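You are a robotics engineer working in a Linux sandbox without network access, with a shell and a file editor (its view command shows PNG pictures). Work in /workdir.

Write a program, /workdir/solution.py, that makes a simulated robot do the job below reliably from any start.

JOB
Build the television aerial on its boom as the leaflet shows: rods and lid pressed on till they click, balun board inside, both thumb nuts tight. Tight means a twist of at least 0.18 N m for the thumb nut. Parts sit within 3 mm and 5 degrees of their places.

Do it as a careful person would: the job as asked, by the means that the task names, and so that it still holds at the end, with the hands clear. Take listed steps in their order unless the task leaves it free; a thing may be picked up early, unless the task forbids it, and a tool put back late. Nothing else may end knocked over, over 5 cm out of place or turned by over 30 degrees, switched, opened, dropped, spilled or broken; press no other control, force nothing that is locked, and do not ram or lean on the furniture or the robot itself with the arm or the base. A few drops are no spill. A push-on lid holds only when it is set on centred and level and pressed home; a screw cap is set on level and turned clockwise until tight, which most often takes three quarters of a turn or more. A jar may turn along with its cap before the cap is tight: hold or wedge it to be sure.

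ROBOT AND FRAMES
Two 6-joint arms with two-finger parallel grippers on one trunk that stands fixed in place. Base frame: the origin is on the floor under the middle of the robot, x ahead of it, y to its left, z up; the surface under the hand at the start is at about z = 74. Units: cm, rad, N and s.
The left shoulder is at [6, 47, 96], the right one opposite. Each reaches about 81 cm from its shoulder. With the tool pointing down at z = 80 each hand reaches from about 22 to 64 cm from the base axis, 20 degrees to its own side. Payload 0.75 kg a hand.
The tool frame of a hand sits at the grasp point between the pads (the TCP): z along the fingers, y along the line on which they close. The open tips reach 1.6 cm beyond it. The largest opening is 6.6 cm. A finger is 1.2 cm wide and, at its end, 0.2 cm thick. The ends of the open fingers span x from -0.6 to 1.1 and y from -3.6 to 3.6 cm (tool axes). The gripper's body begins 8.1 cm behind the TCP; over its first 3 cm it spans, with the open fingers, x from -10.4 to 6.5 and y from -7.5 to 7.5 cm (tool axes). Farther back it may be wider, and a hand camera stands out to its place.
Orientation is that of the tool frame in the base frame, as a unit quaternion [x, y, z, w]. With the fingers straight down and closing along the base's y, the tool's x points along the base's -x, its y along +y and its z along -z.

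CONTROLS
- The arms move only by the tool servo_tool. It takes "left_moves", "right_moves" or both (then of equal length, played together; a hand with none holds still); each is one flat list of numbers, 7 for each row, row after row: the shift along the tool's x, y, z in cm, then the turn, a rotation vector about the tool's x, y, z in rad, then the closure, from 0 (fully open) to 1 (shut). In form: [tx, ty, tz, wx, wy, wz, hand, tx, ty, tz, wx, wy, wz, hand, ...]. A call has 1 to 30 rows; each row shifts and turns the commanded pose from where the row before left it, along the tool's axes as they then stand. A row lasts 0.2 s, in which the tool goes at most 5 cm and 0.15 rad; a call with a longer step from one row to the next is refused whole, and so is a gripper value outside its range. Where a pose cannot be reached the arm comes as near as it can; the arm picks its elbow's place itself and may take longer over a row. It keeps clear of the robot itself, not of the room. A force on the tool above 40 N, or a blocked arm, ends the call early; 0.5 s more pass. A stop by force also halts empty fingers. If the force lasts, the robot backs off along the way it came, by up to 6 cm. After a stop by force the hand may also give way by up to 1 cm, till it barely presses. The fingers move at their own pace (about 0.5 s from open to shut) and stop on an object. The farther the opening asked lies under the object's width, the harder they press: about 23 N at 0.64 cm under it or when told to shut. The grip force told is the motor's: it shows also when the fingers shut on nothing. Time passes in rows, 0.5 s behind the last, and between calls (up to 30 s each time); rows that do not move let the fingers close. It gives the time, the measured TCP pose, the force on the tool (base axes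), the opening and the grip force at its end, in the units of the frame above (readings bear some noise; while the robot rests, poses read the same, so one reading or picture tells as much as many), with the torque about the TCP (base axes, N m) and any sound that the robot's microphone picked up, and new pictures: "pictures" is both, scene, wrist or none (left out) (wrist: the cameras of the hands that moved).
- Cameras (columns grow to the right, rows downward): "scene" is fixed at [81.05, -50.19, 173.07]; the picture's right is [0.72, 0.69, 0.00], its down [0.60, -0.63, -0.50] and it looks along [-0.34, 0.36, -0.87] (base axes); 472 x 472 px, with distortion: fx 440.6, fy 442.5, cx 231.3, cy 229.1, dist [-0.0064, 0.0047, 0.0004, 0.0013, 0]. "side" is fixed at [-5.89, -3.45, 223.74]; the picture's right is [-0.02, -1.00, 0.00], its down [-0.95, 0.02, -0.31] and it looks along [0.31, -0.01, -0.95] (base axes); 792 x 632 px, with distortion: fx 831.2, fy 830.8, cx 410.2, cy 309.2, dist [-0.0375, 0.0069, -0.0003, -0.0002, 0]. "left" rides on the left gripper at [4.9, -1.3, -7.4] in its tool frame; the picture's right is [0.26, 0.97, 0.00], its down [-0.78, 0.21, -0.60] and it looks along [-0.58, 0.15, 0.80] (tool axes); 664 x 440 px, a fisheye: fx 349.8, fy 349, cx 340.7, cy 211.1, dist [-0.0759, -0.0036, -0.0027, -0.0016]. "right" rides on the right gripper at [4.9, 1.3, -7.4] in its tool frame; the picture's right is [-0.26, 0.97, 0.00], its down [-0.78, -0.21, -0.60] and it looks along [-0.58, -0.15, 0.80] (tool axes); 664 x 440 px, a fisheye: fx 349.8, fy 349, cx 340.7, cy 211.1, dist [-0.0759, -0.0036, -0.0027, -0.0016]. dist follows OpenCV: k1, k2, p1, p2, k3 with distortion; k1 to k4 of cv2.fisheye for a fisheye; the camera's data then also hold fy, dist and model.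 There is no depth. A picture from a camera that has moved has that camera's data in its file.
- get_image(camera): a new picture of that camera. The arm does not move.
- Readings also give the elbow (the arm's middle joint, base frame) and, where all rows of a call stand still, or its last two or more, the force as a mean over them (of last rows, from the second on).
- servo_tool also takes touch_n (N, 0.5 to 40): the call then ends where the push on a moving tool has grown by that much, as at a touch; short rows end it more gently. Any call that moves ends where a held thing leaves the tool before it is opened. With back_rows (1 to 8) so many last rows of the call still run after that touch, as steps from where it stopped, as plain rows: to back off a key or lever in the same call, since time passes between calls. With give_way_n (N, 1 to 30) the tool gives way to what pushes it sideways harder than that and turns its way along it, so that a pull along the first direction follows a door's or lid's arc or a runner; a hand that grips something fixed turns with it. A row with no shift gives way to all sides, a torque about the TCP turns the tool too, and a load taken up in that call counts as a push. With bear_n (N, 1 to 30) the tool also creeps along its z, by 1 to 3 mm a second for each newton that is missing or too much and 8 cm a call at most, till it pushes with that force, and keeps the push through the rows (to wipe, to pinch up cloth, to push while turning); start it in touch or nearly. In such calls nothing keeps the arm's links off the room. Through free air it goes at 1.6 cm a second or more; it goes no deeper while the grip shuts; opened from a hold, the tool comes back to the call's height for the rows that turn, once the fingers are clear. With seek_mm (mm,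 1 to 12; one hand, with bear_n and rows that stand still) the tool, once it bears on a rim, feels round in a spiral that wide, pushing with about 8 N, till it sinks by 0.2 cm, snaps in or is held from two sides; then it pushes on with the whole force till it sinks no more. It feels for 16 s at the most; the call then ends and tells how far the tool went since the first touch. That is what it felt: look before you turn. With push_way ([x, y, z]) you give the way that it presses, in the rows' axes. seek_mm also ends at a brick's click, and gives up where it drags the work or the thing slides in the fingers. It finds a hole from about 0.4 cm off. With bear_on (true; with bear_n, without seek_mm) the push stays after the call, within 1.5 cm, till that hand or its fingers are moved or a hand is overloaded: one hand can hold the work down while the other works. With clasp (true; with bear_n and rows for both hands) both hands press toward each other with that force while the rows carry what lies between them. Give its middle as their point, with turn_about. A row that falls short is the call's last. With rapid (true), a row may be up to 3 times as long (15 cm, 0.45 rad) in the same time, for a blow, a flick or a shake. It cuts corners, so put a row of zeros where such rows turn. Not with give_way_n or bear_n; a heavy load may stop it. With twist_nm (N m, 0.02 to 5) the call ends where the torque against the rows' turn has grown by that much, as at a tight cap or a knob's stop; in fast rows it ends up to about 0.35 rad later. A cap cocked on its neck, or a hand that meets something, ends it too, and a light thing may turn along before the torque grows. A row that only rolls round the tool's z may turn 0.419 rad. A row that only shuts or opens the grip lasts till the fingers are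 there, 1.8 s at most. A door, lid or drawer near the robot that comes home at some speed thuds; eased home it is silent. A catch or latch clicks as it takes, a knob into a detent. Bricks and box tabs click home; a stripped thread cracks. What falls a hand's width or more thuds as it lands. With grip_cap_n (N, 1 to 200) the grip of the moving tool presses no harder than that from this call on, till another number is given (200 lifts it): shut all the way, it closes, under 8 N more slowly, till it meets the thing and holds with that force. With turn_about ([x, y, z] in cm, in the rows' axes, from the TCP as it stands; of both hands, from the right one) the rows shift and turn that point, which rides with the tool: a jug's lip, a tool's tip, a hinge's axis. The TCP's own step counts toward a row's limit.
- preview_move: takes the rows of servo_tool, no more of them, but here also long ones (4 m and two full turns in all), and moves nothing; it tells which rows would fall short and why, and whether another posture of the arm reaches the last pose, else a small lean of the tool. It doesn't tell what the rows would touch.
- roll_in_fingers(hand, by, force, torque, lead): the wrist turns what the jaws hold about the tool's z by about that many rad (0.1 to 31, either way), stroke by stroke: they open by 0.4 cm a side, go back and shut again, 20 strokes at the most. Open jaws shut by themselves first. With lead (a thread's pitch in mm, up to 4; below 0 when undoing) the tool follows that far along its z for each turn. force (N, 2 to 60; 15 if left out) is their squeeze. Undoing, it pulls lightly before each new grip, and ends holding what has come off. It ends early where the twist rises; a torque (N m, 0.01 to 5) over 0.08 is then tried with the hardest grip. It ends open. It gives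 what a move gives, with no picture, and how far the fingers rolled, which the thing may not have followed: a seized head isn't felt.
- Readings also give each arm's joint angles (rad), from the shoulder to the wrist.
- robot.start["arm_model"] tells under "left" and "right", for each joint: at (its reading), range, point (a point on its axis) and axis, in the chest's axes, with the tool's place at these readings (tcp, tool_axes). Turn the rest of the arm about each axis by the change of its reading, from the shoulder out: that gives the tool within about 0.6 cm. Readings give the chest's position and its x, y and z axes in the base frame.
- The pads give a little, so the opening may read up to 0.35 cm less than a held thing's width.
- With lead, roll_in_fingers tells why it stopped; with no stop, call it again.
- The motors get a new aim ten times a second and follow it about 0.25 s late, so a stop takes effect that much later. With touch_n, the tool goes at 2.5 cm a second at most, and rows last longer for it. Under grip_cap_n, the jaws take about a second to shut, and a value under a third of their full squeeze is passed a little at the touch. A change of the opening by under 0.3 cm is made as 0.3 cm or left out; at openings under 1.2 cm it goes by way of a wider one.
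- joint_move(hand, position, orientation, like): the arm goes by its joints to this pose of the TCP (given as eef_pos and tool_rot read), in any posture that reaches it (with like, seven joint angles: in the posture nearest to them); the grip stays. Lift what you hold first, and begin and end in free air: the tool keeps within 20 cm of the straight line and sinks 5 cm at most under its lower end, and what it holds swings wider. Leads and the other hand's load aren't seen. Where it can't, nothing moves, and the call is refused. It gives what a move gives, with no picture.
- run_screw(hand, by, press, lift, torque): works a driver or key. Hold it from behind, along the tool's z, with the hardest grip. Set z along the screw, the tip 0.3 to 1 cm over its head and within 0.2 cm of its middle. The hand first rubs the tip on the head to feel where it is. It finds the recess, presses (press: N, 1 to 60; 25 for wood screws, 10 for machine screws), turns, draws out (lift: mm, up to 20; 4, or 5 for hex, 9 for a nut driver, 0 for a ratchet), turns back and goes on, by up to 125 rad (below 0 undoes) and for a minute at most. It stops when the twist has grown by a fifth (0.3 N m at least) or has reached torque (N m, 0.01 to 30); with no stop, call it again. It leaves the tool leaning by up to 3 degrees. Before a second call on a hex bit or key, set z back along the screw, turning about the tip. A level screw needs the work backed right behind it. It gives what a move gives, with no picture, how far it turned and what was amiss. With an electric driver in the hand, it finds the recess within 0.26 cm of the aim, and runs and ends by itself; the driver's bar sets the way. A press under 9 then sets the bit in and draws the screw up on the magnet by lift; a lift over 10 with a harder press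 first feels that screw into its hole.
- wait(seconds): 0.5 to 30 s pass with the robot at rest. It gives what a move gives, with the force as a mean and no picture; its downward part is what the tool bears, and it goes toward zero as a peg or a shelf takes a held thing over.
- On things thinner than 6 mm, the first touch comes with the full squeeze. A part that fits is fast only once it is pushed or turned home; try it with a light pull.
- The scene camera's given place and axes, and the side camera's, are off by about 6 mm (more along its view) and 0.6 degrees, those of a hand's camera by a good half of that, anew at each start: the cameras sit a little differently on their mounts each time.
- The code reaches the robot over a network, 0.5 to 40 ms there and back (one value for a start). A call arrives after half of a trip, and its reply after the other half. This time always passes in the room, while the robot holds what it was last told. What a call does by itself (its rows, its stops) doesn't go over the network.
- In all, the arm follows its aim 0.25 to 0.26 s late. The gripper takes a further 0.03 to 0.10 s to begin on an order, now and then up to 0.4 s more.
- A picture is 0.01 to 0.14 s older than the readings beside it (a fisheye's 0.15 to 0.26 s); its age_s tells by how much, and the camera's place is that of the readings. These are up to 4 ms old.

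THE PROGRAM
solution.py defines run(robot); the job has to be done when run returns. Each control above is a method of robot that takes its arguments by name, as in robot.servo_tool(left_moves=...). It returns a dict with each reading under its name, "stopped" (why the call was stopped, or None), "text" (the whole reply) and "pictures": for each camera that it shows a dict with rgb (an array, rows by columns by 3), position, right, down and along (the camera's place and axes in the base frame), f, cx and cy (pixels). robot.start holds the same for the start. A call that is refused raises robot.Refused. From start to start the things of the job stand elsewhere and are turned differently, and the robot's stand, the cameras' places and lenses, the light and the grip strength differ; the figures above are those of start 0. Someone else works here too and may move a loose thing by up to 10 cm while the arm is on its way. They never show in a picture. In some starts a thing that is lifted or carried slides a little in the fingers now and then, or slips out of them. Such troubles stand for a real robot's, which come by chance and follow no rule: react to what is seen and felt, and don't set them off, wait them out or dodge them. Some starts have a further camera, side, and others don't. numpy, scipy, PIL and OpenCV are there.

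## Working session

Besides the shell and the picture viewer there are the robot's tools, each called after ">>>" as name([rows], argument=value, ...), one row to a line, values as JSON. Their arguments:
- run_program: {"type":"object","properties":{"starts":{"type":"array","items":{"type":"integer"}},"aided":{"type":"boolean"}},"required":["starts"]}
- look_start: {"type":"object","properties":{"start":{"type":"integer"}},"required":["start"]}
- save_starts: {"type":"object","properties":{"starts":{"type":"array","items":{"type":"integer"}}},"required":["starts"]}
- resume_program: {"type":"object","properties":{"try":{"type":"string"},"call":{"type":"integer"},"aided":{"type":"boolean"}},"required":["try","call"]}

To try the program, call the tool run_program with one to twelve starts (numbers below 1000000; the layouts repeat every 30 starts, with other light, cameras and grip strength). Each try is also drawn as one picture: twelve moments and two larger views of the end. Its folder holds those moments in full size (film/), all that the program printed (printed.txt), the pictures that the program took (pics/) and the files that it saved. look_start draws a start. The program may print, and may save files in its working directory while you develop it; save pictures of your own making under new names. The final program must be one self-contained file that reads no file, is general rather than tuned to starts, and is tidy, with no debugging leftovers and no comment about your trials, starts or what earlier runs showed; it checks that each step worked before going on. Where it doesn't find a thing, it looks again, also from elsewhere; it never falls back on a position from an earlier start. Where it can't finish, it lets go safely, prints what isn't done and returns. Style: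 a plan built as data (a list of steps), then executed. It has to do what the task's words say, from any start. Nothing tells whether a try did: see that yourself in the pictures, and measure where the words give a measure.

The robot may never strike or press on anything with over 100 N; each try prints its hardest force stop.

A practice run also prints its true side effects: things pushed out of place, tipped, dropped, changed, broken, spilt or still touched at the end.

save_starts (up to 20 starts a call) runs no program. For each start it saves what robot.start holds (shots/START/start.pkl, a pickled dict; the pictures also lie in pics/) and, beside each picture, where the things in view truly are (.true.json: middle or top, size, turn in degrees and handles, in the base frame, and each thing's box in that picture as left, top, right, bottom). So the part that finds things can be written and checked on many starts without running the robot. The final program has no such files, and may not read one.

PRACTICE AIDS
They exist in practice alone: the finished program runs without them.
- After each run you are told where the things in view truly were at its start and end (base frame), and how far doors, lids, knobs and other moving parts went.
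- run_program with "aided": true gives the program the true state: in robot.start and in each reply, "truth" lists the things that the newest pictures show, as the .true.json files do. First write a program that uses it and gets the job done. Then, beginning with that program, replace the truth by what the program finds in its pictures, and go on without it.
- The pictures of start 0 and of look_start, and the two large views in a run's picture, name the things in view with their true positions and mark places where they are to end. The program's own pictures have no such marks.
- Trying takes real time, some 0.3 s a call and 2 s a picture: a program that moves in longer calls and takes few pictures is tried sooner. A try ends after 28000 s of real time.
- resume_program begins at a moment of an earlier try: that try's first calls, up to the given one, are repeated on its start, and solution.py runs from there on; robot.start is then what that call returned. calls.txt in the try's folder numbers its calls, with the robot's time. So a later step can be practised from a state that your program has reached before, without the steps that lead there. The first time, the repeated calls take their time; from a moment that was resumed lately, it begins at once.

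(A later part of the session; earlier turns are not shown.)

```bash
cd /workdir; cat src/d_view.py src/e_fit.py src/f_arm.py
```

```text
# ------------------------------------------------------------------ pictures


def sample(image, uv):
    """The image's values at these (fractional) pixels."""
    flat = np.asarray(uv, np.float32).reshape(-1, 2)
    padded = np.zeros((-(-max(len(flat), 1) // 256) * 256, 2), np.float32)
    padded[:len(flat)] = flat
    values = cv2.remap(image, padded.reshape(-1, 256, 2), None, cv2.INTER_LINEAR, borderMode=cv2.BORDER_REPLICATE)
    return values.reshape(len(padded), -1)[:len(flat)].reshape(np.shape(uv)[:-1] + image.shape[2:])


def camera_pose(picture):
    return frame(picture['position'], picture['down'], picture['along'])


def colour_maps(rgb):
    """How well each pixel suits each of the colours, from 0 to 1: for sure, and if it is washed out or tinted."""
    hsv = cv2.cvtColor(cv2.GaussianBlur(rgb, (0, 0), 0.7).astype(np.float32) / 255, cv2.COLOR_RGB2HSV)
    h, s, v = hsv.transpose(2, 0, 1)

    def hue(middle, full, none):
        return ramp(np.abs((h - middle + 180) % 360 - 180), none, full)

    blue = hue(213, 15, 30) * ramp(s, 0.13, 0.26)
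    table = hue(40, 12, 22) * ramp(s, 0.06, 0.14) * ramp(s, 0.55, 0.45)
    dull = ramp(s, 0.32, 0.2) * (1 - blue)
    white = ramp(v, 0.72, 0.85) * dull * (1 - table * ramp(v, 0.97, 0.9))
    plain = np.maximum(dull * (1 - table), white)
    golden = ramp(h - 16 * ramp(v, 0.35, 0.9) - 7 * ramp(s, 0.6, 0.3), 21, 27)
    green = hue(145, 25, 45) * ramp(s, 0.1, 0.25)
    yellow = hue(50, 25, 40) * golden * ramp(s + 0.25 * ramp(h, 50, 58) * ramp(v, 0.7, 0.85), 0.42, 0.54)
    none = 0 * h
    maps = dict(blue=(blue, none), unblue=(1 - blue, none), hole=(ramp(v, 0.8, 0.5), none),
                orange=(hue(26, 15, 20) * (1 - golden) * ramp(s + 0.2 * ramp(v, 0.9, 1), 0.38, 0.52),
                        hue(32, 16, 24) * ramp(s, 0.1, 0.18) * ramp(v, 0.7, 0.85)),
                red=(hue(0, 7, 12) * ramp(s + 0.15 * ramp(v, 0.7, 0.95), 0.35, 0.55), none),
                yellow=(yellow, np.maximum(hue(70, 26, 36) * ramp(v, 0.5, 0.65), white)),
                green=(green, none),
                metal=(plain * ramp(v, 0.1, 0.25), dull * ramp(v, 0.1, 0.25)), grey=(plain, dull),
                black=(ramp(v, 0.5, 0.3) * np.maximum(ramp(s, 0.4, 0.25), ramp(v, 0.12, 0.06)), none),
                tin=(np.maximum(np.maximum(plain, 0.7 * green), 0.5 - 0.3 * blue), dull))
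    return np.array([maps[name] for name in COLOURS], np.float16).swapaxes(0, 1)


class View:
    """A picture with its lens, its camera's pose, its usable pixels and how well each pixel suits each colour."""

    def __init__(self, picture):
        self.camera = camera_pose(picture)
        self.focal = np.array([picture['f'], picture.get('fy', picture['f'])], float)
        self.centre = np.array([picture['cx'], picture['cy']], float)
        self.dist = np.array(picture.get('dist', np.zeros(5)), float)
        self.fisheye = picture.get('model') == 'fisheye'
        self.rgb = np.asarray(picture['rgb'])
        tone = cv2.GaussianBlur(np.log(self.rgb.astype(np.float32) + 25), (0, 0), 0.6)
        self.tone = 2.0 * tone - 1.2 * tone.mean(2, keepdims=True)
        self.sure, self.washed = colour_maps(self.rgb)
        self.suits = self.sure
        self.clear = np.zeros(self.rgb.shape[:2], bool)
        self.clear[4:-4, 4:-4] = True
        if self.fisheye:
            v, u = np.indices(self.clear.shape)
            self.clear &= np.hypot(u - self.centre[0], v - self.centre[1]) < 0.92 * self.focal[0]

    def pixels(self, p):
        """Where points given in the camera's frame fall."""
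        k, r = self.dist, np.hypot(p[..., 0], p[..., 1]) + 1e-9
        if self.fisheye:
            t = np.minimum(np.arctan2(r, p[..., 2]), 1.4)
            bent = t * (1 + np.polyval(np.r_[k[::-1], 0], t * t))
        else:
            t = np.minimum(r / np.maximum(p[..., 2], 1e-3), 1.5)
            bent = t * (1 + k[0] * t ** 2 + k[1] * t ** 4)
        return p[..., :2] * (bent / r)[..., None] * self.focal + self.centre

    def pixel_jacobian(self, p):
        here = self.pixels(p)
        return np.stack([(self.pixels(p + 1e-3 * axis) - here) / 1e-3 for axis in np.eye(3)], axis=-1)

    def rays(self, uv):
        K = np.array([[self.focal[0], 0, self.centre[0]], [0, self.focal[1], self.centre[1]], [0, 0, 1]])
        undistort = cv2.fisheye.undistortPoints if self.fisheye else cv2.undistortPoints
        flat = undistort(np.asarray(uv, float).reshape(-1, 1, 2), K, self.dist)[:, 0]
        return unit(np.column_stack([flat, np.ones(len(flat))]))

    def index(self, uv):
        h, w = self.clear.shape
        return np.clip(uv[..., 1] + 0.5, 0, h - 1).astype(int), np.clip(uv[..., 0] + 0.5, 0, w - 1).astype(int)

    def usable(self, uv):
        return self.clear[self.index(uv)]

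    def silhouette(self, pieces, T, margin=0):
        """The pixels that the pieces, at T in the camera's frame, cover."""
        mask = np.zeros(self.clear.shape, np.uint8)
        for piece in pieces:
            a, b = piece.corners[np.array(np.triu_indices(len(piece.corners), 1))]
            steps = int(np.clip(norm(a - b).max() / 1.5, 1, 30)) if len(piece.corners) < 20 else 0
            p = carry(T, np.linspace(a, b, steps + 1).reshape(-1, 3) if steps else piece.corners)
            p = p[p[:, 2] > 0.25 * norm(p)]
            if len(p) > 2:
                cv2.fillConvexPoly(mask, cv2.convexHull(self.pixels(p).round().astype(np.int32)), 1)
        return cv2.dilate(mask, np.ones((2 * margin + 1,) * 2, np.uint8)) > 0

    def covered(self, things, margin=0):
        """The pixels that the things (shape, pose) cover."""
        return np.any([self.silhouette(shape.pieces, inv(self.camera) @ T, margin) for shape, T in things], axis=0)

    def discount(self, board):
        """Washed-out and plain colours tell much on the blue board, but nothing where the table has them too."""
        (h, w), T = self.clear.shape, inv(board) @ self.camera
        rays = self.rays(np.stack(np.meshgrid(np.arange(0, w, 4), np.arange(0, h, 4)), -1)) @ T[:3, :3].T
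        hit = T[:2, 3] - rays[:, :2] * T[2, 3] / np.minimum(rays[:, 2:], -1e-3)
        off = cv2.resize((np.abs(hit) > BOARD_SIZE / 2).any(1).reshape(-(-h // 4), -1).astype(np.uint8), (w, h)) > 0
        self.suits = np.maximum(self.sure, self.washed * np.where(off, 0.5, 0.9).astype(np.float16))
        for name, wide in (('metal', 3.2), ('black', 3.2), ('grey', 3.2), ('tin', 4.0), ('green', 5.5)):
            suits, kernel = self.suits[COLOURS.index(name)], np.ones((int(wide * self.focal[0] / T[2, 3]) | 1,) * 2, np.uint8)
            suits -= suits * off * cv2.morphologyEx(cv2.blur(suits.astype(np.float32), (5, 5)), cv2.MORPH_OPEN, kernel) / 2

    def edges_across(self, uv, normal, reach, colour, rim, most=4):
        """The likeliest edges on a short line across each point: their offsets and strengths."""
        steps = np.arange(-reach - 3, reach + 4)
        line = uv[:, None] + steps[:, None] * normal[:, None]
        side = 1.5 * (normal[:, ::-1] * [1, -1])[:, None]
        left, middle, right = (sample(self.tone, line + s * side) for s in (-1, 0, 1))
        tone = (left + middle + right) / 3
        across = np.linalg.norm(tone[:, 2:] - tone[:, :-2], axis=2)
        slant = np.linalg.norm(left - right, axis=2)[:, 1:-1]
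        a, b, c = across[:, 1:-3], across[:, 2:-2], across[:, 3:-1]
        strength = ramp(b, 0.03, 0.25) ** 0.7 * ramp(slant[:, 2:-2] / (b + 1e-6), 1.2, 0.5) * ((b > a) & (b >= c))
        offset = steps[3:-3] + np.clip(0.5 * (a - c) / np.minimum(a - 2 * b + c, -1e-6), -0.5, 0.5)
        rows, columns = self.index(line)
        suits = self.suits[colour[:, None], rows, columns]
        inside, outside = suits[:, 1:-5], suits[:, 5:-1]
        vivid = np.isin(colour, [COLOURS.index(name) for name in ('orange', 'red', 'green')])[:, None]
        strength *= (0.15 + 0.85 * inside) * np.where(rim[:, None], 1 - (0.5 + 0.25 * vivid) * outside, 0.5)
        strength *= self.clear[rows, columns][:, 3:-3]
        best = np.argsort(-strength, axis=1)[:, :most]
        return np.take_along_axis(offset, best, 1), np.take_along_axis(strength, best, 1)


# ------------------------------------------------- fitting shapes to pictures

ROUNDING = 0.03  # how far a real, rounded edge may lie from its model


class Belief:
    """A pose that pictures may correct, unless it comes without a covariance."""

    def __init__(self, T, covariance=None):
        self.T, self.prior, self.covariance = T, T, covariance
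        self.info = None if covariance is None else np.linalg.inv(covariance)


Sight = namedtuple('Sight', 'view camera shape body')


def relative(sight):
    return inv(sight.camera.T) @ sight.body.T


def colour_score(sight, most=250):
    """How many pixels that the shape would fill have its colours, less those that have not."""
    shape, view, T = sight.shape, sight.view, relative(sight)
    every = -(-len(shape.face) // most)
    p = carry(T, shape.face[::every])
    facing = np.maximum(-(p * (shape.normal[::every] @ np.swapaxes(T[..., :3, :3], -1, -2))).sum(-1), 0)
    pixels = every * shape.area[::every] * facing / norm(p) ** 3 * view.focal[0] ** 2
    rows, columns = view.index(view.pixels(p))
    gain = 2 * view.suits[shape.face_colour[::every], rows, columns].astype(np.float32) - 1
    return (pixels * gain * view.clear[rows, columns]).sum(-1)


def search(sights, belief, scales=(1, 0.6, 0.35, 0.2), count=250, most=250, worth=30, seed=0):
    """Moves the belief, within its doubt, to where the shapes' colours suit the pictures best."""
    root, random = np.linalg.cholesky(belief.covariance), np.random.default_rng(seed)
    best = np.linalg.solve(root, log6(inv(belief.prior) @ belief.T))
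    for scale in scales:
        trials = np.vstack([best, best + scale * random.normal(size=(count, 6))])
        belief.T = belief.prior @ exp6(trials @ root.T)
        score = sum(colour_score(sight, most) for sight in sights) - 0.5 * worth * (trials ** 2).sum(1)
        best = trials[score.argmax()]
    belief.T = belief.prior @ exp6(root @ best)
    return score.max()


def in_sight(sight, points, others):
    """Which points (camera frame) are in the picture and behind neither fingers nor other things."""
    clear = sight.view.usable(sight.view.pixels(points))
    for other in others:
        if other.view is sight.view and other is not sight and clear.any():
            back = inv(relative(other))
            eye, p = back[:3, 3], carry(back, points)
            along = p - eye
            t = np.clip((along @ (other.shape.centre - eye)) / (along * along).sum(1), 0, 1)
            near = clear & (np.linalg.norm(eye + t[:, None] * along - other.shape.centre, axis=1) < other.shape.radius)
            if near.any():
                clear[near] = ~other.shape.hides(eye, p[near] - 0.15 * unit(along[near]), 0.03)
    return clear


def edge_points(sight, others):
    """The shape's visible edge points: camera frame place, pixel, outward normal in the picture."""
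    shape, view, T = sight.shape, sight.view, relative(sight)
    index, rim = shape.outline(inv(T)[:3, 3])
    p = carry(T, shape.edge[index])
    keep = in_sight(sight, p, others)
    index, rim, p = index[keep], rim[keep], p[keep]
    uv, J = view.pixels(p), view.pixel_jacobian(p)
    along = np.einsum('nij,nj->ni', J, shape.tangent[index] @ T[:3, :3].T)
    out = np.einsum('nij,nj->ni', J, (shape.side1[index] + shape.side2[index]) @ T[:3, :3].T)
    normal = unit(along[:, ::-1] * [1, -1])
    normal *= np.where((normal * out).sum(1) < 0, -1, 1)[:, None]
    weight = np.clip(np.linalg.norm(along, axis=1) * shape.spacing[index] / 6, 0, 1.5)
    return index, rim, p, uv, normal, np.einsum('ni,nij->nj', normal, J), weight


def fit(sights, reaches=(8, 4, 3), covers=(), faith=0.25):
    """Moves the beliefs till the shapes' edges lie on edges of the pictures.

    Gives each sight's share of supported edge points and their number, and leaves on each belief the
    covariance that remains."""
    free = []
    for belief in [b for s in sights for b in (s.camera, s.body)]:
        if belief.info is not None and not any(belief is b for b in free):
            free.append(belief)
    slot = {id(b): slice(6 * k, 6 * k + 6) for k, b in enumerate(free)}
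    size, everything = 6 * len(free), list(sights) + list(covers)
    for reach in reaches:
        points = []
        for k, sight in enumerate(sights):
            index, rim, p, uv, normal, slope, weight = edge_points(sight, everything)
            J = np.zeros((len(p), size))
            if id(sight.camera) in slot:
                J[:, slot[id(sight.camera)]] = -np.hstack([slope, np.cross(p, slope)])
            if id(sight.body) in slot:
                local = slope @ relative(sight)[:3, :3]
                J[:, slot[id(sight.body)]] = np.hstack([local, np.cross(sight.shape.edge[index], local)])
            offset, strength = sight.view.edges_across(uv, normal, reach, sight.shape.edge_colour[index], rim)
            points.append((J, offset, strength, weight, np.full(len(p), k), ROUNDING * sight.view.focal[0] / norm(p)))
        J, offset, strength, weight, owner, slop = map(np.concatenate, zip(*points))
        prior, pull = np.zeros((size, size)), np.zeros(size)
        for b in free:
            prior[slot[id(b)], slot[id(b)]] = b.info
            pull[slot[id(b)]] = b.info @ log6(inv(b.T) @ b.prior)
        step = np.zeros(size)
        for sigma in np.hypot(np.geomspace(0.6 * reach, max(0.65, 0.15 * reach), 8)[:, None], slop):
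            share = strength * np.exp(-0.5 * ((offset - (J @ step)[:, None]) / sigma[:, None]) ** 2)
            share /= share.sum(1, keepdims=True) + 0.08
            trust = weight * faith / np.maximum(sigma, 1.0) ** 2
            H = J.T @ (J * (trust * share.sum(1))[:, None]) + prior
            step = np.linalg.solve(H, J.T @ (trust * (share * offset).sum(1)) + pull)
        for b in free:
            b.T = b.T @ exp6(step[slot[id(b)]])
    covariance = np.linalg.inv(H)
    for b in free:
        b.covariance = covariance[slot[id(b)], slot[id(b)]]
    hit = (strength * (np.abs(offset - (J @ step)[:, None]) < 1 + slop[:, None])).max(1) > 0.15
    total = np.bincount(owner, weight, len(sights))
    return np.bincount(owner, weight * hit, len(sights)) / np.maximum(total, 1e-6), total



# ---------------------------------------------------------------------- arms

UPPER_ARM, FOREARM, HAND_LENGTH = np.array([6.0, 0, 30]), 30.0, 19.97
JOINT_LOW = np.array([-2.0, -1.5, 0.5, -2.9, 0.25, -2.95])
JOINT_HIGH = np.array([2.0, 1.2, 2.9, 2.9, 2.12, 2.95])

# An arm's errors: its stand (shift, turn), its joints' zeros, their give under load, its camera's seat,
# and a rest at the tool that only holds near the present posture.
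STAND, ZEROS, GIVE, SEAT, DRIFT = (slice(6 * k, 6 * k + 6) for k in range(5))
ERROR_SPREAD = np.r_[1.5, 1.5, 0.7, np.r_[0.5, 0.5, 1.0, 1.5, 1.5, 1.5, 4, 4, 4, 0, 0.1, 0.2, 0.6, 0.6, 0] * DEG,
                     0.2, 0.2, 0.4, np.full(3, 0.25 * DEG), np.full(3, 0.09), np.full(3, 0.18 * DEG)]
# A joint rests off its command by its sag (rad for each N m) and by friction against the way that it came (rad).
SAG, FRICTION = 1e-3 * np.array([0, 3.0, 3.2, 10, 12, 0]), 1e-3 * np.array([4.2, 11, 6.5, 1.5, 1.5, 3])
COMPLIANCE = 1e-3 * np.array([3.5, 3.8, 3.5, 11, 11.5, 0])
LEVERS = np.array([50.0, 50, 35, 20, 20, 10])
FULL_SPEED = 4.4


def postures_between(a, b, step):
    """From after a up to b, so that the hand goes about so many cm from one to the next."""
    return np.linspace(a, b, int(norm((b - a) * LEVERS) / step) + 2)[1:]


class Kinematics:
    """An arm's joints and poses, as it reads them and as they truly are."""

    def __init__(self, start, side):
        self.side, self.sign = side, -1 if side == 'left' else 1
        self.shoulder = np.add(start['chest position'], start['arm_model'][side]['point'][1])
        self.mount = inv(self.read_pose(start)) @ camera_pose(start['pictures'][side])
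        self.error, self.doubt = np.zeros(len(ERROR_SPREAD)), np.diag(ERROR_SPREAD ** 2)

    def read_pose(self, reply):
        return pose(reply[self.side + '_eef_pos'], Rotation.from_quat(reply[self.side + '_tool_rot']).as_matrix())

    def links(self, q):
        """The frames after each joint; the last one lies at the grasp point."""
        q = np.moveaxis(q, -1, 0)
        moves = [(self.shoulder, self.sign * Z), (0 * Z, Y), (UPPER_ARM, Y), (FOREARM * Z, self.sign * Z),
                 (0 * Z, Y), (HAND_LENGTH * Z, self.sign * Z)]
        return list(itertools.accumulate((shifted(turn(axis, a), p) for (p, axis), a in zip(moves, q)), np.matmul))

    def forward(self, q):
        return self.links(q)[-1]

    def inverse(self, T):
        """The joints for a pose, elbow up; NaN where it lies out of reach."""
        wrist = T[..., :3, 3] - HAND_LENGTH * T[..., :3, 2] - self.shoulder
        heading, out, up = np.arctan2(wrist[..., 1], wrist[..., 0]), norm(wrist[..., :2]), wrist[..., 2]
        length, crook, far = norm(UPPER_ARM), np.arctan2(UPPER_ARM[0], UPPER_ARM[2]), norm(wrist)
        cosine = (length ** 2 + far ** 2 - FOREARM ** 2) / (2 * length * far)
        upper = np.arctan2(out, up) - np.arccos(np.minimum(cosine, 1))
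        fore = np.arctan2(out - length * np.sin(upper), up - length * np.cos(upper))
        M = (turn(Y, -fore) @ turn(Z, -heading) @ T)[..., :3, :3]
        q = np.stack([self.sign * heading, upper - crook, fore - upper + crook,
                      self.sign * np.arctan2(M[..., 1, 2], M[..., 0, 2]), np.arccos(np.clip(M[..., 2, 2], -1, 1)),
                      self.sign * np.arctan2(M[..., 2, 1], -M[..., 2, 0])], axis=-1)
        return np.where(cosine[..., None] > 1, np.nan, q)

    @staticmethod
    def loads(q):
        """Roughly, the torque of the arm's own weight on each joint (N m)."""
        _, upper, elbow, roll, pitch, _ = np.moveaxis(q, -1, 0)
        out, up = np.sin(upper + elbow), np.cos(upper + elbow)
        at_elbow = 3.4 * out + 0.66 * (out * np.cos(pitch) + up * np.sin(pitch) * np.cos(roll))
        at_roll = -0.66 * out * np.sin(pitch) * np.sin(roll)
        at_pitch = 0.66 * (up * np.sin(pitch) + out * np.cos(pitch) * np.cos(roll))
        return np.stack([0 * out, at_elbow + 6.2 * np.sin(upper + 0.2), at_elbow, at_roll, at_pitch, 0 * out], axis=-1)

    def stand(self, error):
        return pose(self.shoulder) @ exp6(error[..., STAND]) @ pose(-self.shoulder)

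    def tool_at(self, q, error=None):
        """Where the tool truly is when the joints read q."""
        e = self.error if error is None else error
        return self.stand(e) @ self.forward(q + e[..., ZEROS] + e[..., GIVE] * self.loads(q)) @ exp6(e[..., DRIFT])

    def camera_at(self, q, error=None):
        e = self.error if error is None else error
        return self.tool_at(q, e) @ self.mount @ exp6(e[..., SEAT])

    def joints_for(self, T):
        """The readings at which the tool truly is at T; NaN where that is beyond a joint's range."""
        true = self.inverse(inv(self.stand(self.error)) @ T @ inv(exp6(self.error[DRIFT])))
        q = true - self.error[ZEROS]
        q = q - self.error[GIVE] * self.loads(q)
        fits = ((q > JOINT_LOW) & (q < JOINT_HIGH)).all(-1, keepdims=True)
        return np.where(fits, q, np.nan)

    def camera_slope(self, q):
        """How the camera's pose changes with each of the errors."""
        nudged = self.camera_at(q, self.error + 1e-4 * np.eye(len(self.error)))
        return log6(inv(self.camera_at(q)) @ nudged).T / 1e-4

    def learn(self, slope, expected, seen, left):
        """Kalman step: a pose with this slope and expected covariance was seen off by so much, with what is left."""
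        gain = self.doubt @ slope.T @ np.linalg.inv(expected)
        self.error = self.error + gain @ seen
        self.doubt = self.doubt - gain @ (expected - left) @ gain.T

    def forget(self, travel):
        """Lets the local rest fade as the arm moves on."""
        keep = np.ones(len(self.error))
        keep[DRIFT] = np.exp(-0.1 - travel / 25)
        self.error = self.error * keep
        self.doubt = self.doubt * np.outer(keep, keep) + np.diag((1 - keep ** 2) * ERROR_SPREAD ** 2)

    @property
    def seat(self):
        """The camera's pose in the tool's frame."""
        return self.mount @ exp6(self.error[SEAT])


class Arm(Kinematics):
    """Moves an arm whose joints trail their command by friction."""

    def __init__(self, robot, side):
        super().__init__(robot.start, side)
        self.robot, self.closure, self.bias, self.in_step, self.clicked = robot, 0.0, np.zeros((2, 6)), False, False
        self.take(robot.start)
        self.command = self.q.copy()

    def take(self, reply):
        def own(name):
            return np.array(reply[f'{self.side}_{name}'])

        self.q = 0.6 * np.delete(own('joint angles'), 2) + 0.4 * self.inverse(self.read_pose(reply))
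        self.reply, self.width, self.force, self.torque = reply, own('width'), own('ft_force'), own('wrist_torque')
        self.twist = abs(self.torque @ self.read_pose(reply)[:3, 2])
        self.clicked |= any(sound in str(reply.get('heard')) for sound in ('snap', 'click'))
        return reply

    @property
    def tool(self):
        return self.tool_at(self.q)

    def trail(self, q, way):
        """How far the joints rest from their command after moving this way."""
        return SAG * self.loads(q) - way * FRICTION + np.where(way > 0, *self.bias) * np.abs(way)

    def lose_step(self):
        """Notes that the robot has moved the command on its own."""
        self.command, self.in_step = self.q - self.trail(self.q, np.zeros(6)), False

    def regain_step(self):
        """Sets the command to a known pose; the hand must be in free air."""
        if not self.in_step:
            command = self.q - self.trail(self.q, np.zeros(6))
            T = self.forward(command)
            self.take(self.robot.joint_move(hand=self.side, position=T[:3, 3].tolist(),
                                            orientation=Rotation.from_matrix(T[:3, :3]).as_quat().tolist(),
                                            like=np.insert(self.q, 2, 0).tolist()))
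            self.command, self.in_step = command, True

    def servo(self, steps, **options):
        rows = np.column_stack([steps, np.full(len(steps), self.closure)])
        return self.take(self.robot.servo_tool(**{self.side + '_moves': rows.ravel().tolist()}, **options))

    def stand_still(self, rows=1, **options):
        return self.servo(np.zeros((rows, 6)), **options)

    def set_opening(self, width, **options):
        self.closure = float(np.clip(1 - width / OPENING, 0, 1))
        return self.stand_still(**options)

    def roll(self, by, pace=0.4, **options):
        """Turns the last joint alone, about the tool's z; False where a stop came first."""
        rows = int(abs(by) / pace) + 1
        if self.servo(np.tile(np.r_[0, 0, 0, Z * by / rows], (rows, 1)), **options)['stopped']:
            self.lose_step()
            return False
        self.command = self.command + np.r_[0, 0, 0, Z * by * self.sign]
        return True

    def play(self, commands, **options):
        """Sends the command through these postures, in steps no longer than a row may be."""
        knots = np.vstack([self.command, commands])
        far, turned = gap(self.forward(knots[:-1]), self.forward(knots[1:]))
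        parts = np.maximum(np.ceil(np.maximum(far / 4.85, turned / 0.143)), 1).astype(int)
        poses = self.forward(np.vstack([knots[:1]] + [np.linspace(a, b, n + 1)[1:] for a, b, n in zip(knots, knots[1:], parts)]))
        steps = log6(inv(poses[:-1]) @ poses[1:])
        for first in range(0, len(steps), 30):
            reply = self.servo(steps[first:first + 30], **options)
            if reply['stopped'] or 'out of reach' in reply['text']:
                self.lose_step()
                return False
        self.command = knots[-1]
        return True

    def follow(self, postures, speed=FULL_SPEED, **options):
        """Goes through the postures, easing in and out, with the command ahead of each joint by its friction.

        The speed, in cm a row, is a number or a function of the postures."""
        knots = np.vstack([self.q, postures])
        fine = np.vstack([knots[:1]] + [postures_between(a, b, 2.5) for a, b in zip(knots, knots[1:])])
        far, turned = gap(self.forward(fine[:-1]), self.forward(fine[1:]))
        if callable(speed):
            gone = np.cumsum(far + 10 * turned)
            speed = (speed(fine[1:]) + 0.5 * np.abs(gone - gone[:, None])).min(1)
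        along = np.r_[0, np.cumsum(np.maximum(far / speed, turned / np.minimum(speed / 15, 0.13)) + 1e-9)]
        rows = np.arange(int(np.ceil(along[-1] + (2 if along[-1] > 1 else 0))))
        pace = np.minimum(np.minimum((rows + 1) / 2, (rows[::-1] + 0.5) / 2), 1)
        path = np.column_stack([np.interp(np.cumsum(pace) / pace.sum() * along[-1], along, joint) for joint in fine.T])
        driven, way, commands = np.ptp(knots, axis=0) * LEVERS > 0.03, np.zeros(6), []
        for a, b in zip(np.vstack([self.q, path]), path):
            way = np.where(driven & (np.abs(b - a) > 1e-6), np.sign(b - a), way)
            commands.append(np.where(way, b - self.trail(b, way), self.command))
        travel = norm(np.ptp(knots, axis=0) * LEVERS)
        self.forget(travel)
        self.bias, self.way = self.bias * np.exp(-travel / 60), way
        return self.play(commands, **options)

    def line(self, T, speed=1.2, **options):
        """Takes the tool straight to T."""
        steps = max(1, int(gap(self.tool, T)[0] / 1.5))
        postures = self.joints_for(blend(self.tool, T, np.arange(1, steps + 1) / steps))
        return not np.isnan(postures).any() and self.follow(postures, speed, **options)

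    def press(self, T, force, point, rows=2):
        """Leans on the work with this force, straight down at a point of the tool, which is at T."""
        goal = self.joints_for(T)
        heights = carry(self.forward(goal + 1e-4 * np.eye(7, 6)), point)[:, 2]
        levers = (heights[:6] - heights[6]) / 1e-4 / 100
        sinking = self.joints_for(raised(T, -0.1)) - goal
        way = np.sign(sinking) * (np.abs(sinking) * LEVERS > 0.03)
        command = goal - self.trail(goal, way) - COMPLIANCE * levers * force
        return not np.isnan(command).any() and self.play(np.vstack([np.linspace(self.command, command, rows + 1)[1:], command, command]))

    def settle(self, T, within=0.12, tries=3):
        """Nudges the joints till the tool rests at T, and learns their friction from it."""
        for _ in range(tries):
            goal, (far, turned) = self.joints_for(T), gap(self.tool, T)
            if np.isnan(goal).any() or far < within and turned < 0.2 * within:
                break
            off = np.abs(goal - self.q) * LEVERS
            if not self.follow([np.where(off < max(0.4 * within, 0.25 * off.max()), self.q, goal)]):
                return False
            surprise = np.clip(self.q - self.command - self.trail(self.q, self.way), -0.006, 0.006)
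            self.bias += np.array([1, 1, 1, 0.4, 0.4, 0.6]) * 0.8 * surprise * [self.way > 0, self.way < 0]
        return gap(self.tool, T)[0] < 4 * within
```

```bash
cd /workdir; cat src/g_plan.py src/h_spot.py
```

```text
# ------------------------------------------------------- free room and routes

MOST_LEAN, LONGEST_REACH, MAP_SIZE = 62 * DEG, 59.9, (260, 140)
MARGINS = 3.8, 2.4, 1.2
# Where a carry may begin or end: the part's pose, the space around it, and the (arm, grasp) that holds it already.
End = namedtuple('End', 'T around hand', defaults=[None])
Hop = namedtuple('Hop', 'arm grasp source target')
Chain = namedtuple('Chain', 'first hops cost')


def ground(p):
    """The height of the board or the table under points in the board's frame."""
    return np.where((np.abs(p[..., :2]) < BOARD_SIZE / 2).all(-1), 0, -BOARD_THICK)


class Space:
    """The room that the table, the leaflet behind the board and the given things (shape, pose) leave."""

    def __init__(self, board, things):
        self.board, self.back = board, inv(board)
        self.cloud = np.vstack([carry(board, BOARD.edge)] + [carry(T, shape.cloud) for shape, T in things])

    def clearance(self, body, T, floor=True, most=1.5):
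        p = carry(self.back @ T, body.corners)
        leaflet = (0.85 * (20 + 0.6 * p[:, 2] - p[:, 1]))[np.abs(p[:, 0]) < 37].min(initial=9)
        above = (p[:, 2] - ground(p)).min() + 0.15 if floor else 9
        return min(leaflet, above, body.clearance((self.cloud - T[:3, 3]) @ T[:3, :3], most))

    def arm_clearance(self, arm, q, T, width, most=1.5):
        hand, wrist = hand_solid(width), T[:3, 3] - HAND_LENGTH * T[:3, 2]
        room = self.clearance(hand, T, most=most)
        if wrist[2] < BOARD_TOP + 24:
            forearm, p = arm.links(q)[2][:3, 3] - wrist, self.cloud - wrist
            room = min(room, norm(p - np.outer(np.clip(p @ forearm / FOREARM ** 2, 0, 1), forearm)).min() - 4.5)
        if min(T[0, 3], wrist[0]) < 36 and T[2, 3] < 95:
            room = min(room, ROBOT_BODY.clearance(np.vstack(carry(np.array([T, arm.forward(q)]), hand.wires)), most + 1) - 0.8)
        return room

    def rooms(self, arm, q, T, width, load, most=1.5):
        """The room around the arm, and around its load (shape, pose in the tool's frame)."""
        return np.array([self.arm_clearance(arm, q, T, width, most),
                         self.clearance(load[0], T @ load[1], most=most) if load else most])

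    def free(self, arm, q, need, width, load=None):
        """Whether the arm and its load have the needed room in all these postures."""
        if np.isnan(q).any():
            return False
        tools, need = arm.tool_at(q), np.broadcast_to(need, (len(q), 2))
        return all((self.rooms(arm, q[i], tools[i], width, load, max(*need[i], 0) + 0.1) > need[i]).all()
                   for i in sorted(range(len(q)), key=lambda i: (i + 2) % 5))

    def speeds(self, arm, width, load, q):
        """How fast (cm a row) these postures may be passed: the less room, the slower."""
        rooms = [self.rooms(arm, joints, T, width, load, 4).min() for joints, T in zip(q, arm.tool_at(q))]
        return np.clip(1.3 * np.array(rooms), 1.4, FULL_SPEED)

    def ways_out(self, arm, T):
        home = unit((arm.shoulder - T[:3, 3]) * [1, 1, 0])
        return [unit(way) for way in (Z + 0.15 * home, Z - 2 * T[:3, 2], Z + home, Z - X, 0.4 * Z - X)]

    def way_out(self, arm, T, width, load=None):
        """A direction in which the tool can leave this pose, or None."""
        steps = np.array([[1], [2], [4], [6.5], [9], [12]])
        need = np.minimum(self.rooms(arm, arm.joints_for(T), T, width, load), 0.35) + 0.07 * (steps - 1.2)
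        return next((way for way in self.ways_out(arm, T)
                     if self.free(arm, arm.joints_for(shifted(T, steps * way)), need, width, load)), None)

    def route(self, arm, start, end, width, load=None):
        """Postures that lead from one posture to another, with as wide a margin as can be had, and no higher than needed."""
        ends = [(q, arm.tool_at(q)) for q in (start, end)]
        tight = [(T, self.rooms(arm, q, T, width, load, MARGINS[0])) for q, T in ends]

        def clear(a, b, margin, cap, slope):
            """Whether the way from a to b keeps the margin, which near the route's ends may be as small as it is there."""
            if np.isnan([a, b]).any():
                return False
            q, need = postures_between(a, b, 2.5), margin * np.array([1, 0.8])
            for T, room in tight:
                far, turned = gap(arm.tool_at(q), T)
                need = np.minimum(need, np.minimum(room, cap) - 0.1 + slope * np.maximum(far + 8 * turned - 1, 0)[:, None])
            return self.free(arm, q, need, width, load)

        def exits(q, T):
            """Straight ways out of a posture, by the height that they reach."""
            found = [(T[2, 3], [q])]
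            for way in self.ways_out(arm, T):
                knots = [q]
                for step in arm.joints_for(shifted(T, np.outer(np.arange(3, 28, 3), way))):
                    if not clear(knots[-1], step, 1.1, 0.35, 0.07):
                        break
                    knots = knots + [step]
                    found.append((T[2, 3] + 3 * (len(knots) - 1) * way[2], knots))
            return found

        if clear(start, end, MARGINS[0], MARGINS[0], 0.3):
            return [end]
        pairs = sorted(itertools.product(*(exits(*e) for e in ends)),
                       key=lambda p: len(p[0][1]) + len(p[1][1]) + 0.25 * abs(p[0][0] - p[1][0]))
        for margin in MARGINS:
            tried = Counter()
            for (za, out), (zb, back) in pairs:
                key = round(za / 3), round(zb / 3)
                tried[key] += 1
                if tried[key] < (2 if margin == MARGINS[0] else 4) and clear(out[-1], back[-1], margin, margin, 0.08 * margin):
                    return out[1:] + back[::-1]
        return None

    def sweep(self, arm, T, width):
        """How far the hand, at T, can roll back (negative) and forth without touching anything."""
        def limit(sense):
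            angles = sense * np.arange(0.1, 2.45, 0.1)
            postures = arm.joints_for(T @ turn(Z, angles))
            return sense * 0.1 * next((k for k, q in enumerate(postures) if not self.free(arm, q[None], 0.25, width)), len(angles))

        return limit(-1), limit(1)

    @staticmethod
    def cells(p):
        """The index of points (board's frame) in a map of the work area."""
        return tuple(np.clip(p[..., k] / 0.5 + n / 2 + 0.5, 0, n - 1).astype(int) for k, n in enumerate(MAP_SIZE))

    def heights(self):
        p, heights = carry(self.back, self.cloud), np.zeros(MAP_SIZE, np.float32)
        np.maximum.at(heights, self.cells(p), p[:, 2])
        return cv2.dilate(heights, np.ones((3, 3), np.uint8))

    def overhead(self, points, T):
        """How high the lowest of the points, carried by each pose, lies above whatever is under it."""
        p = carry((self.back @ T).astype(np.float32), points)
        return (p[..., 2] - self.heights[self.cells(p)]).min(-1)

    def open_places(self, kind, arms, near, count):
        """Poses in which the part could lie on the board, clear of things and well within reach, with their costs."""
        x, y = (a.ravel() for a in np.meshgrid(np.arange(-40.5, 41, 1.5), np.arange(-13.5, 13, 1.5)))
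        grid = np.column_stack([x, y, 0 * x])
        lying = np.concatenate([kind.attitudes(rest, 15) for rest in kind.rests])
        distance = 0.5 * cv2.distanceTransform((self.heights < 0.3).astype(np.uint8), cv2.DIST_L2, 5)
        outline = carry(lying, kind.shape.cloud[np.unique((kind.shape.cloud / 2.5).round(), axis=0, return_index=True)[1]])
        room = distance[self.cells(grid[:, None, None] + outline)].min(-1)
        far = np.array([norm(carry(self.board, grid)[:, :2] - arm.shoulder[:2]) for arm in arms])
        cost = 0.4 * np.maximum(6.5 - distance[self.cells(grid)], 0) + 0.15 * np.maximum(far.min(0) - 52, 0)
        cost += 0.02 * norm(grid[:, None] - carry(self.back, near)).min(1) + 0.4 * (np.abs(y) > 12.5)
        cost = cost + 100 * (room.max(1) < 1.3)
        places, costs = [np.zeros((0, 4, 4))], [[]]
        for k in range(count):
            i = (cost + (k % 3 > 0) * 0.3 * np.maximum(far.max(0) - 56, 0)).argmin()
            if cost[i] < 100:
                fits = room[i] >= 1.3
                places.append(self.board @ shifted(lying[fits], grid[i]))
                costs.append(cost[i] + 1.5 * ramp(room[i, fits], 3, 1.3))
                cost[norm(grid - grid[i]) < (2.9 if count < 50 else 2)] += 100
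        return np.concatenate(places), np.concatenate(costs)


def strain(arm, T):
    """How awkward these tool poses are for the arm; infinite where it cannot take them."""
    q = arm.joints_for(T)
    reach = norm(T[..., :3, 3] - HAND_LENGTH * T[..., :3, 2] - arm.stand(arm.error)[:3] @ np.r_[arm.shoulder, 1])
    cost = 1.5 * (angle(T[..., :3, 2], -Z) / (45 * DEG)) ** 2 + 3 * ramp(reach, 55, 60) ** 2
    cost += 2 * ramp(np.minimum(q - JOINT_LOW, JOINT_HIGH - q).min(-1), 0.3, 0) + 0.1 * np.abs(q[..., 5])
    return np.where(np.isnan(cost) | (reach > LONGEST_REACH), np.inf, cost)


def swung(P, grasp, share=1):
    """The pose of a part that lay at P, once the fingers have turned it by this share of the grasp's skew."""
    pinch = carry(P @ grasp.T, FINGERTIP)
    return shifted(turn(Z, share * grasp.skew) @ shifted(P, -pinch), pinch)


def makeshift_grasps(arms, kind, source, most):
    """The few best holds on a bare rod that can be had where the part lies."""
    P, found = source.T, []
    grasps = [g._replace(skew=skew * DEG, penalty=g.penalty + abs(skew) / 8) for g in kind.grasps
              if g.penalty >= MAKESHIFT and -(P @ g.T)[2, 2] > np.cos(MOST_LEAN)
              for skew in (range(-48, 49, 12) if abs((P @ g.T)[2, 1]) < 0.3 else [0])]
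    if not grasps:
        return []
    tools = P @ np.array([g.T for g in grasps])
    pinches = carry(tools, FINGERTIP)
    tools = shifted(turn(Z, np.array([g.skew for g in grasps])) @ shifted(tools, -pinches), pinches)

    def fitting(grasp, T):
        """The grasp with an opening that passes the rod, where there is room for that and for the rod's swing."""
        for opening in (2.2, 3.0, 4.0) if grasp.skew else [grasp.opening]:
            if source.around.clearance(hand_solid(opening), T) < 0.2:
                return None
            if hand_solid(opening).clearance(carry(inv(T) @ P, kind.shape.cloud)) > (0.3 if grasp.skew else 0):
                swing = [swung(P, grasp, share) for share in (0.5, 1) if grasp.skew]
                if all(source.around.clearance(kind.shape, raised(S, 0.1), floor=False) > 0.2 for S in swing):
                    return grasp._replace(opening=opening)
                return None

    for arm in arms:
        cost = strain(arm, tools) + [g.penalty for g in grasps]
        found += itertools.islice(filter(None, (fitting(grasps[i], tools[i]) for i in cost.argsort()[:np.isfinite(cost).sum()])), most)
    return found


def plan_hops(arms, kind, sources, goals, space, shunned=(), spots=24, budget=400):
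    """The cheapest chain of carries that takes a part from one of the sources to one of the goals, or else just aside.

    In between, the part is set down on the board to be taken anew. Places and holds form a graph, whose links are
    checked for room only when a chain uses them."""
    ends, first, fixed = sources + goals, len(sources), len(sources) + len(goals)
    places, toll = space.open_places(kind, arms, np.array([end.T[:3, 3] for end in ends]), spots)
    places, toll = np.concatenate([[end.T for end in ends], places]), np.r_[np.zeros(fixed), toll / 2]
    is_goal = (np.arange(len(places)) >= first) & (np.arange(len(places)) < fixed)
    grasps = [g for g in kind.grasps if g.penalty < MAKESHIFT]
    owner = [-1] * len(grasps)
    for k, source in enumerate(sources):
        grasps += [source.hand[1]] if source.hand else makeshift_grasps(arms, kind, source, spots // first)
        owner += [k] * (len(grasps) - len(owner))
    held, owner = np.array([g.T for g in grasps]), np.array(owner)
    limit = np.where(is_goal[:, None], [(g.lean or -1) * DEG for g in grasps], MOST_LEAN)
    allowed = -places[:, 2, :3] @ held[:, :3, 2].T > np.where(limit < 0, 2, np.cos(limit))
    for k, source in enumerate(sources):
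        allowed[k] = (owner == k) | allowed[k] & (owner < 0) & (source.hand is None)
    at, by = np.nonzero(allowed)
    tools, keep = places[at] @ held[by], at < fixed
    for i in np.flatnonzero(owner[by] == at):
        tools[i] = swung(places[at[i]], grasps[by[i]]) @ held[by[i]]
    for opening in {g.opening for g in grasps}:
        these = np.array([g.opening == opening for g in grasps])[by]
        keep[these] |= space.overhead(hand_solid(opening).corners, tools[these]) > 0.25
    at, by, tools = at[keep], by[keep], tools[keep]
    base = 5 + toll[at] + np.array([g.penalty for g in grasps])[by] / 2
    cost = np.array([base + strain(arm, tools) * np.where(is_goal[at], 2, 1) for arm in arms])
    if sources[0].hand:
        cost[:, at == 0] = [[5 if arm is sources[0].hand[0] else np.inf] for arm in arms]
    side, link = np.nonzero(np.isfinite(cost))
    size = len(places) + len(arms) * len(grasps)
    graph = csr_matrix((cost[side, link], (at[link], len(places) + side * len(grasps) + by[link])), shape=(size, size))

    def parts(node):
        k, g = divmod(node - len(places), len(grasps))
        return arms[k], grasps[g]

    def extra_cost(place, node):
        """What a link costs on top for want of room."""
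        if place < first and sources[place].hand:
            return 0
        arm, grasp = parts(node)
        P = swung(places[place], grasp, place < first)
        T, load = P @ grasp.T, (kind.shape, inv(grasp.T))
        around = ends[place].around if place < fixed else space
        opening = min(grasp.opening, grasp.width + 0.8) if is_goal[place] else grasp.opening
        q = arm.joints_for(np.array([T, T @ pose(-2.5 * Z)]))
        if np.isnan(q).any() or not around.free(arm, q[1:], 0.25, opening):
            return np.inf
        room = around.arm_clearance(arm, q[0], T, opening)
        if room < 0.2 or place >= fixed and around.clearance(kind.shape, raised(P, 0.1), floor=False) < 0.8:
            return np.inf
        if (around.way_out(arm, T @ pose(-2.5 * Z), opening) is None
                or around.way_out(arm, raised(T, kind.gates[0] + 0.4 if is_goal[place] else 0), grasp.width, load) is None):
            return np.inf
        return 4 * ramp(room, 0.5, 0.2) + 6 * sum(a is arm and max(gap(S, T)) < 0.5 for a, S in shunned)

    checked = set()
    for _ in range(budget):
        far, before, _ = dijkstra(graph, False, range(first), True, min_only=True, limit=200)
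        targets = far[first:fixed if goals else len(places)]
        if not np.isfinite(targets).any():
            return None
        chain = [first + targets.argmin()]
        while chain[0] >= first:
            chain.insert(0, before[chain[0]])
        links = [(min(pair), max(pair)) for pair in zip(chain, chain[1:])]
        fresh = [link for link in sorted(links) if link not in checked]
        if not fresh:
            hops = [Hop(*parts(node), places[a], places[b]) for a, node, b in zip(chain[::2], chain[1::2], chain[2::2])]
            return Chain(chain[0], hops, far[chain[-1]])
        for link in fresh:
            checked.add(link)
            graph[link] += extra_cost(*link)
    return None


def plan_harder(*problem, **options):
    return plan_hops(*problem, **options) or plan_hops(*problem, **options, spots=80, budget=800)


# -------------------------------------------------------------- finding things

CELL = 0.4
WORK_AREA = np.array([[-56.0, -23], [56, 26]])
Find = namedtuple('Find', 'T support edges fill')


def merit(find):
    return find.support + find.fill


def convincing(find):
    return find.support > 0.42 and find.fill > 0.5 and merit(find) > 1.1 and find.edges > 15


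def find_board(view):
    """The board's pose from a fixed camera, as a blue rectangle with table around it, and how well it fits."""
    gain = (2 * view.suits[COLOURS.index('blue')].astype(np.float32) - 1) * view.clear
    u, v = np.meshgrid(np.arange(-85, 85, 0.5), np.arange(-50, 50, 0.5))
    inner, outer = (tuple(int(n) for n in size / 0.5 + 1) for size in (BOARD_SIZE, BOARD_SIZE + 8))
    best = None, -np.inf
    for yaw in np.arange(-120, -59, 1.5) * DEG:
        plane = shifted(turn(Z, yaw), [48, 0, BOARD_TOP])
        points = carry(inv(view.camera) @ plane, np.column_stack([u.ravel(), v.ravel(), 0 * u.ravel()]))
        flat = sample(gain, view.pixels(points)).reshape(u.shape)
        score = 2 * cv2.boxFilter(flat, -1, inner, normalize=False) - cv2.boxFilter(flat, -1, outer, normalize=False)
        at = np.unravel_index(score.argmax(), score.shape)
        if score[at] / np.prod(outer) > best[1]:
            best = plane @ pose([u[at], v[at], 0]), score[at] / np.prod(outer)
    return best


def covers(view, things):
    return [Sight(view, Belief(view.camera), shape, Belief(T)) for shape, T in things]


def colour_fit(sights, others):
    """How well the pixels that the shape would fill suit its colours, each colour counting alike, and its share in sight."""
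    (suited, seen), whole = np.zeros((2, len(COLOURS))), 1e-9
    for sight in sights:
        T, shape, view = relative(sight), sight.shape, sight.view
        p, eye = carry(T, shape.face), inv(T)[:3, 3]
        size = shape.area * np.maximum(-(p * (shape.normal @ T[:3, :3].T)).sum(1), 0) / norm(p) ** 3
        size[size > 0] *= ~shape.hides(eye, (shape.face + 0.03 * shape.normal)[size > 0])
        shown, whole = size * in_sight(sight, p, others), whole + size.sum()
        np.add.at(suited, shape.face_colour, shown * view.suits[(shape.face_colour, *view.index(view.pixels(p)))])
        np.add.at(seen, shape.face_colour, shown)
    weight = 1 / (seen + 0.15 * seen.sum() + 1e-9)
    return weight @ suited / (weight @ seen + 1e-9), seen.sum() / whole


def appraise(sights, others, support, edges):
    return Find(sights[0].body.T, support @ edges / max(edges.sum(), 1e-6), edges.sum(), colour_fit(sights, others)[0])


def settled(kind, T):
    """The pose (board's frame) to which a part that is put at T tips over the board's edge."""
    shape, tilts = kind.shape, np.array([(x, y, 0) for x in (0, -1, 1) for y in (0, -1, 1)]) * 2.5 * DEG
    for _ in range(14):
        middle = carry(T, shape.middle)
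        poses = shifted(pose(R=rot(tilts)) @ shifted(T, -middle), middle)
        p = carry(poses, shape.cloud)
        lifts = (ground(p) - p[..., 2]).max(1)
        best = (lifts + 0.1 * norm(tilts)).argmin()
        T = raised(poses[best], lifts[best])
        if best == 0:
            break
    return T


def refine(kind, T, views, board, known, level=True):
    """Fits a part that lies about at T to the nearest of the views."""
    corners = carry(inv(board) @ T, kind.shape.corners)
    level = level and np.ptp(ground(corners[corners[:, 2] < corners[:, 2].min() + 1.1])) == 0
    A = adjoint(inv(T) @ pose(carry(T, kind.shape.centre)))
    body = Belief(T, A @ (spread([0.4, 0.4, 0.12], [1, 1, 5]) if level else spread(0.4, [8, 8, 5])) @ A.T)
    views = [v for v in views if v.usable(v.pixels(carry(inv(v.camera) @ T, kind.shape.face[::7]))).mean() > 0.25]
    views = sorted(views, key=lambda v: norm(v.camera[:3, 3] - T[:3, 3]))[:4]
    if not views:
        return Find(T, 0, 0, 0)
    sights = [Sight(v, Belief(v.camera), kind.shape, body) for v in views]
    others = [cover for v in views for cover in covers(v, known)]
    scale = views[0].focal[0] / norm(views[0].camera[:3, 3] - T[:3, 3])
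    if not level or scale > 18:
        search(sights, body, count=60, most=100, worth=0.3 * scale ** 2)
    return appraise(sights, others, *fit(sights, (10, 6, 4, 3) if scale > 18 else (6, 4, 3), others))


def best_fit(kind, starts, views, board, known):
    """The best of the fits from these poses, after the most promising ones have had a second go."""
    finds = sorted((refine(kind, T, views, board, known) for T in starts), key=merit)
    return max(finds + [refine(kind, find.T, views, board, known) for find in finds[-2:] if merit(find) > 0.8], key=merit)


class Scan:
    """Tries a part at every place of a patch of the work area, by its colours in the views."""

    def __init__(self, views, board, patch):
        self.views, self.board, self.pixels = views, board, {}
        x, y = np.meshgrid(*(np.arange(a, b, CELL) for a, b in patch.T), indexing='ij')
        self.grid = np.stack([x, y, ground(np.stack([x, y], -1))], -1)

    def layer(self, colour, level, masks):
        """How well the places at this height suit the colour, from -1 to 1; near views count more."""
        if level not in self.pixels:
            seen = [carry(inv(v.camera) @ self.board, self.grid.reshape(-1, 3) + level * CELL * Z) for v in self.views]
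            self.pixels[level] = [(np.ravel_multi_index(v.index(v.pixels(p)), v.clear.shape).astype(np.int32),
                                   np.minimum(35 / norm(p), 2).astype(np.float32)) for v, p in zip(self.views, seen)]
        gain, total = 0, 0.25
        for view, mask, (index, near) in zip(self.views, masks, self.pixels[level]):
            weight = near * mask.take(index)
            gain, total = gain + weight * (2 * view.suits[colour].take(index).astype(np.float32) - 1), total + weight
        return (gain / total).reshape(self.grid.shape[:2])

    def candidates(self, kind, known, places, each):
        """For each of the likeliest places, the likeliest poses there."""
        masks = [v.clear & ~v.covered(known, 1) for v in self.views]
        pad, (n, m) = int(2 * kind.shape.radius / CELL), self.grid.shape[:2]
        layer = functools.cache(lambda colour, level: np.pad(self.layer(colour, level, masks), pad))
        scores, poses = [], []
        for rest, (core, colours) in zip(kind.rests, kind.cores):
            for T in kind.attitudes(rest, 7.5 if kind.shape.radius > 5 else 15):
                cells = np.round(carry(T, core) / CELL).astype(int) + [pad, pad, 0]
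                scores.append(sum(layer(c, k)[i:i + n, j:j + m] for (i, j, k), c in zip(cells.tolist(), colours)) / len(core))
                poses.append(T)
        scores, poses = np.array(scores), np.array(poses)
        best = scores.max(0)
        for _ in range(places):
            at = np.unravel_index(best.argmax(), best.shape)
            least, near = max(best[at] - 0.3, -0.2), norm(self.grid[..., :2] - self.grid[at][:2]) < 2.8
            if best[at] < least:
                return
            best[near], local, group = -1, scores[:, near], []
            top = local.max(1)
            while len(group) < each and top.max() >= least:
                k = top.argmax()
                group.append(self.board @ settled(kind, shifted(poses[k], self.grid[near][local[k].argmax()])))
                top[gap(poses, poses[k])[1] < 25 * DEG] = -1
            yield group

    def parts(self, kind, number, known, spare=3):
        """Up to so many parts of this kind that the views show beyond doubt, besides the known things; and unsure finds."""
        finds = [best_fit(kind, group, self.views, self.board, known) for group in self.candidates(kind, known, number + spare, 8)]
        sure, unsure = [], []
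        for find in sorted(finds, key=merit, reverse=True):
            if not any(overlap(kind.shape, find.T, *thing) for thing in known + [(kind.shape, t.T) for t in sure]):
                (sure if convincing(find) else unsure).append(find)
        return sure[:number], [find for find in unsure if merit(find) > 0.8]


def overlap(shape, T, other, P):
    """Whether a fair share of one shape lies inside the other."""
    return (other.depths(carry(inv(P) @ T, shape.face)).min(1) < 0.15).mean() > 0.2
```

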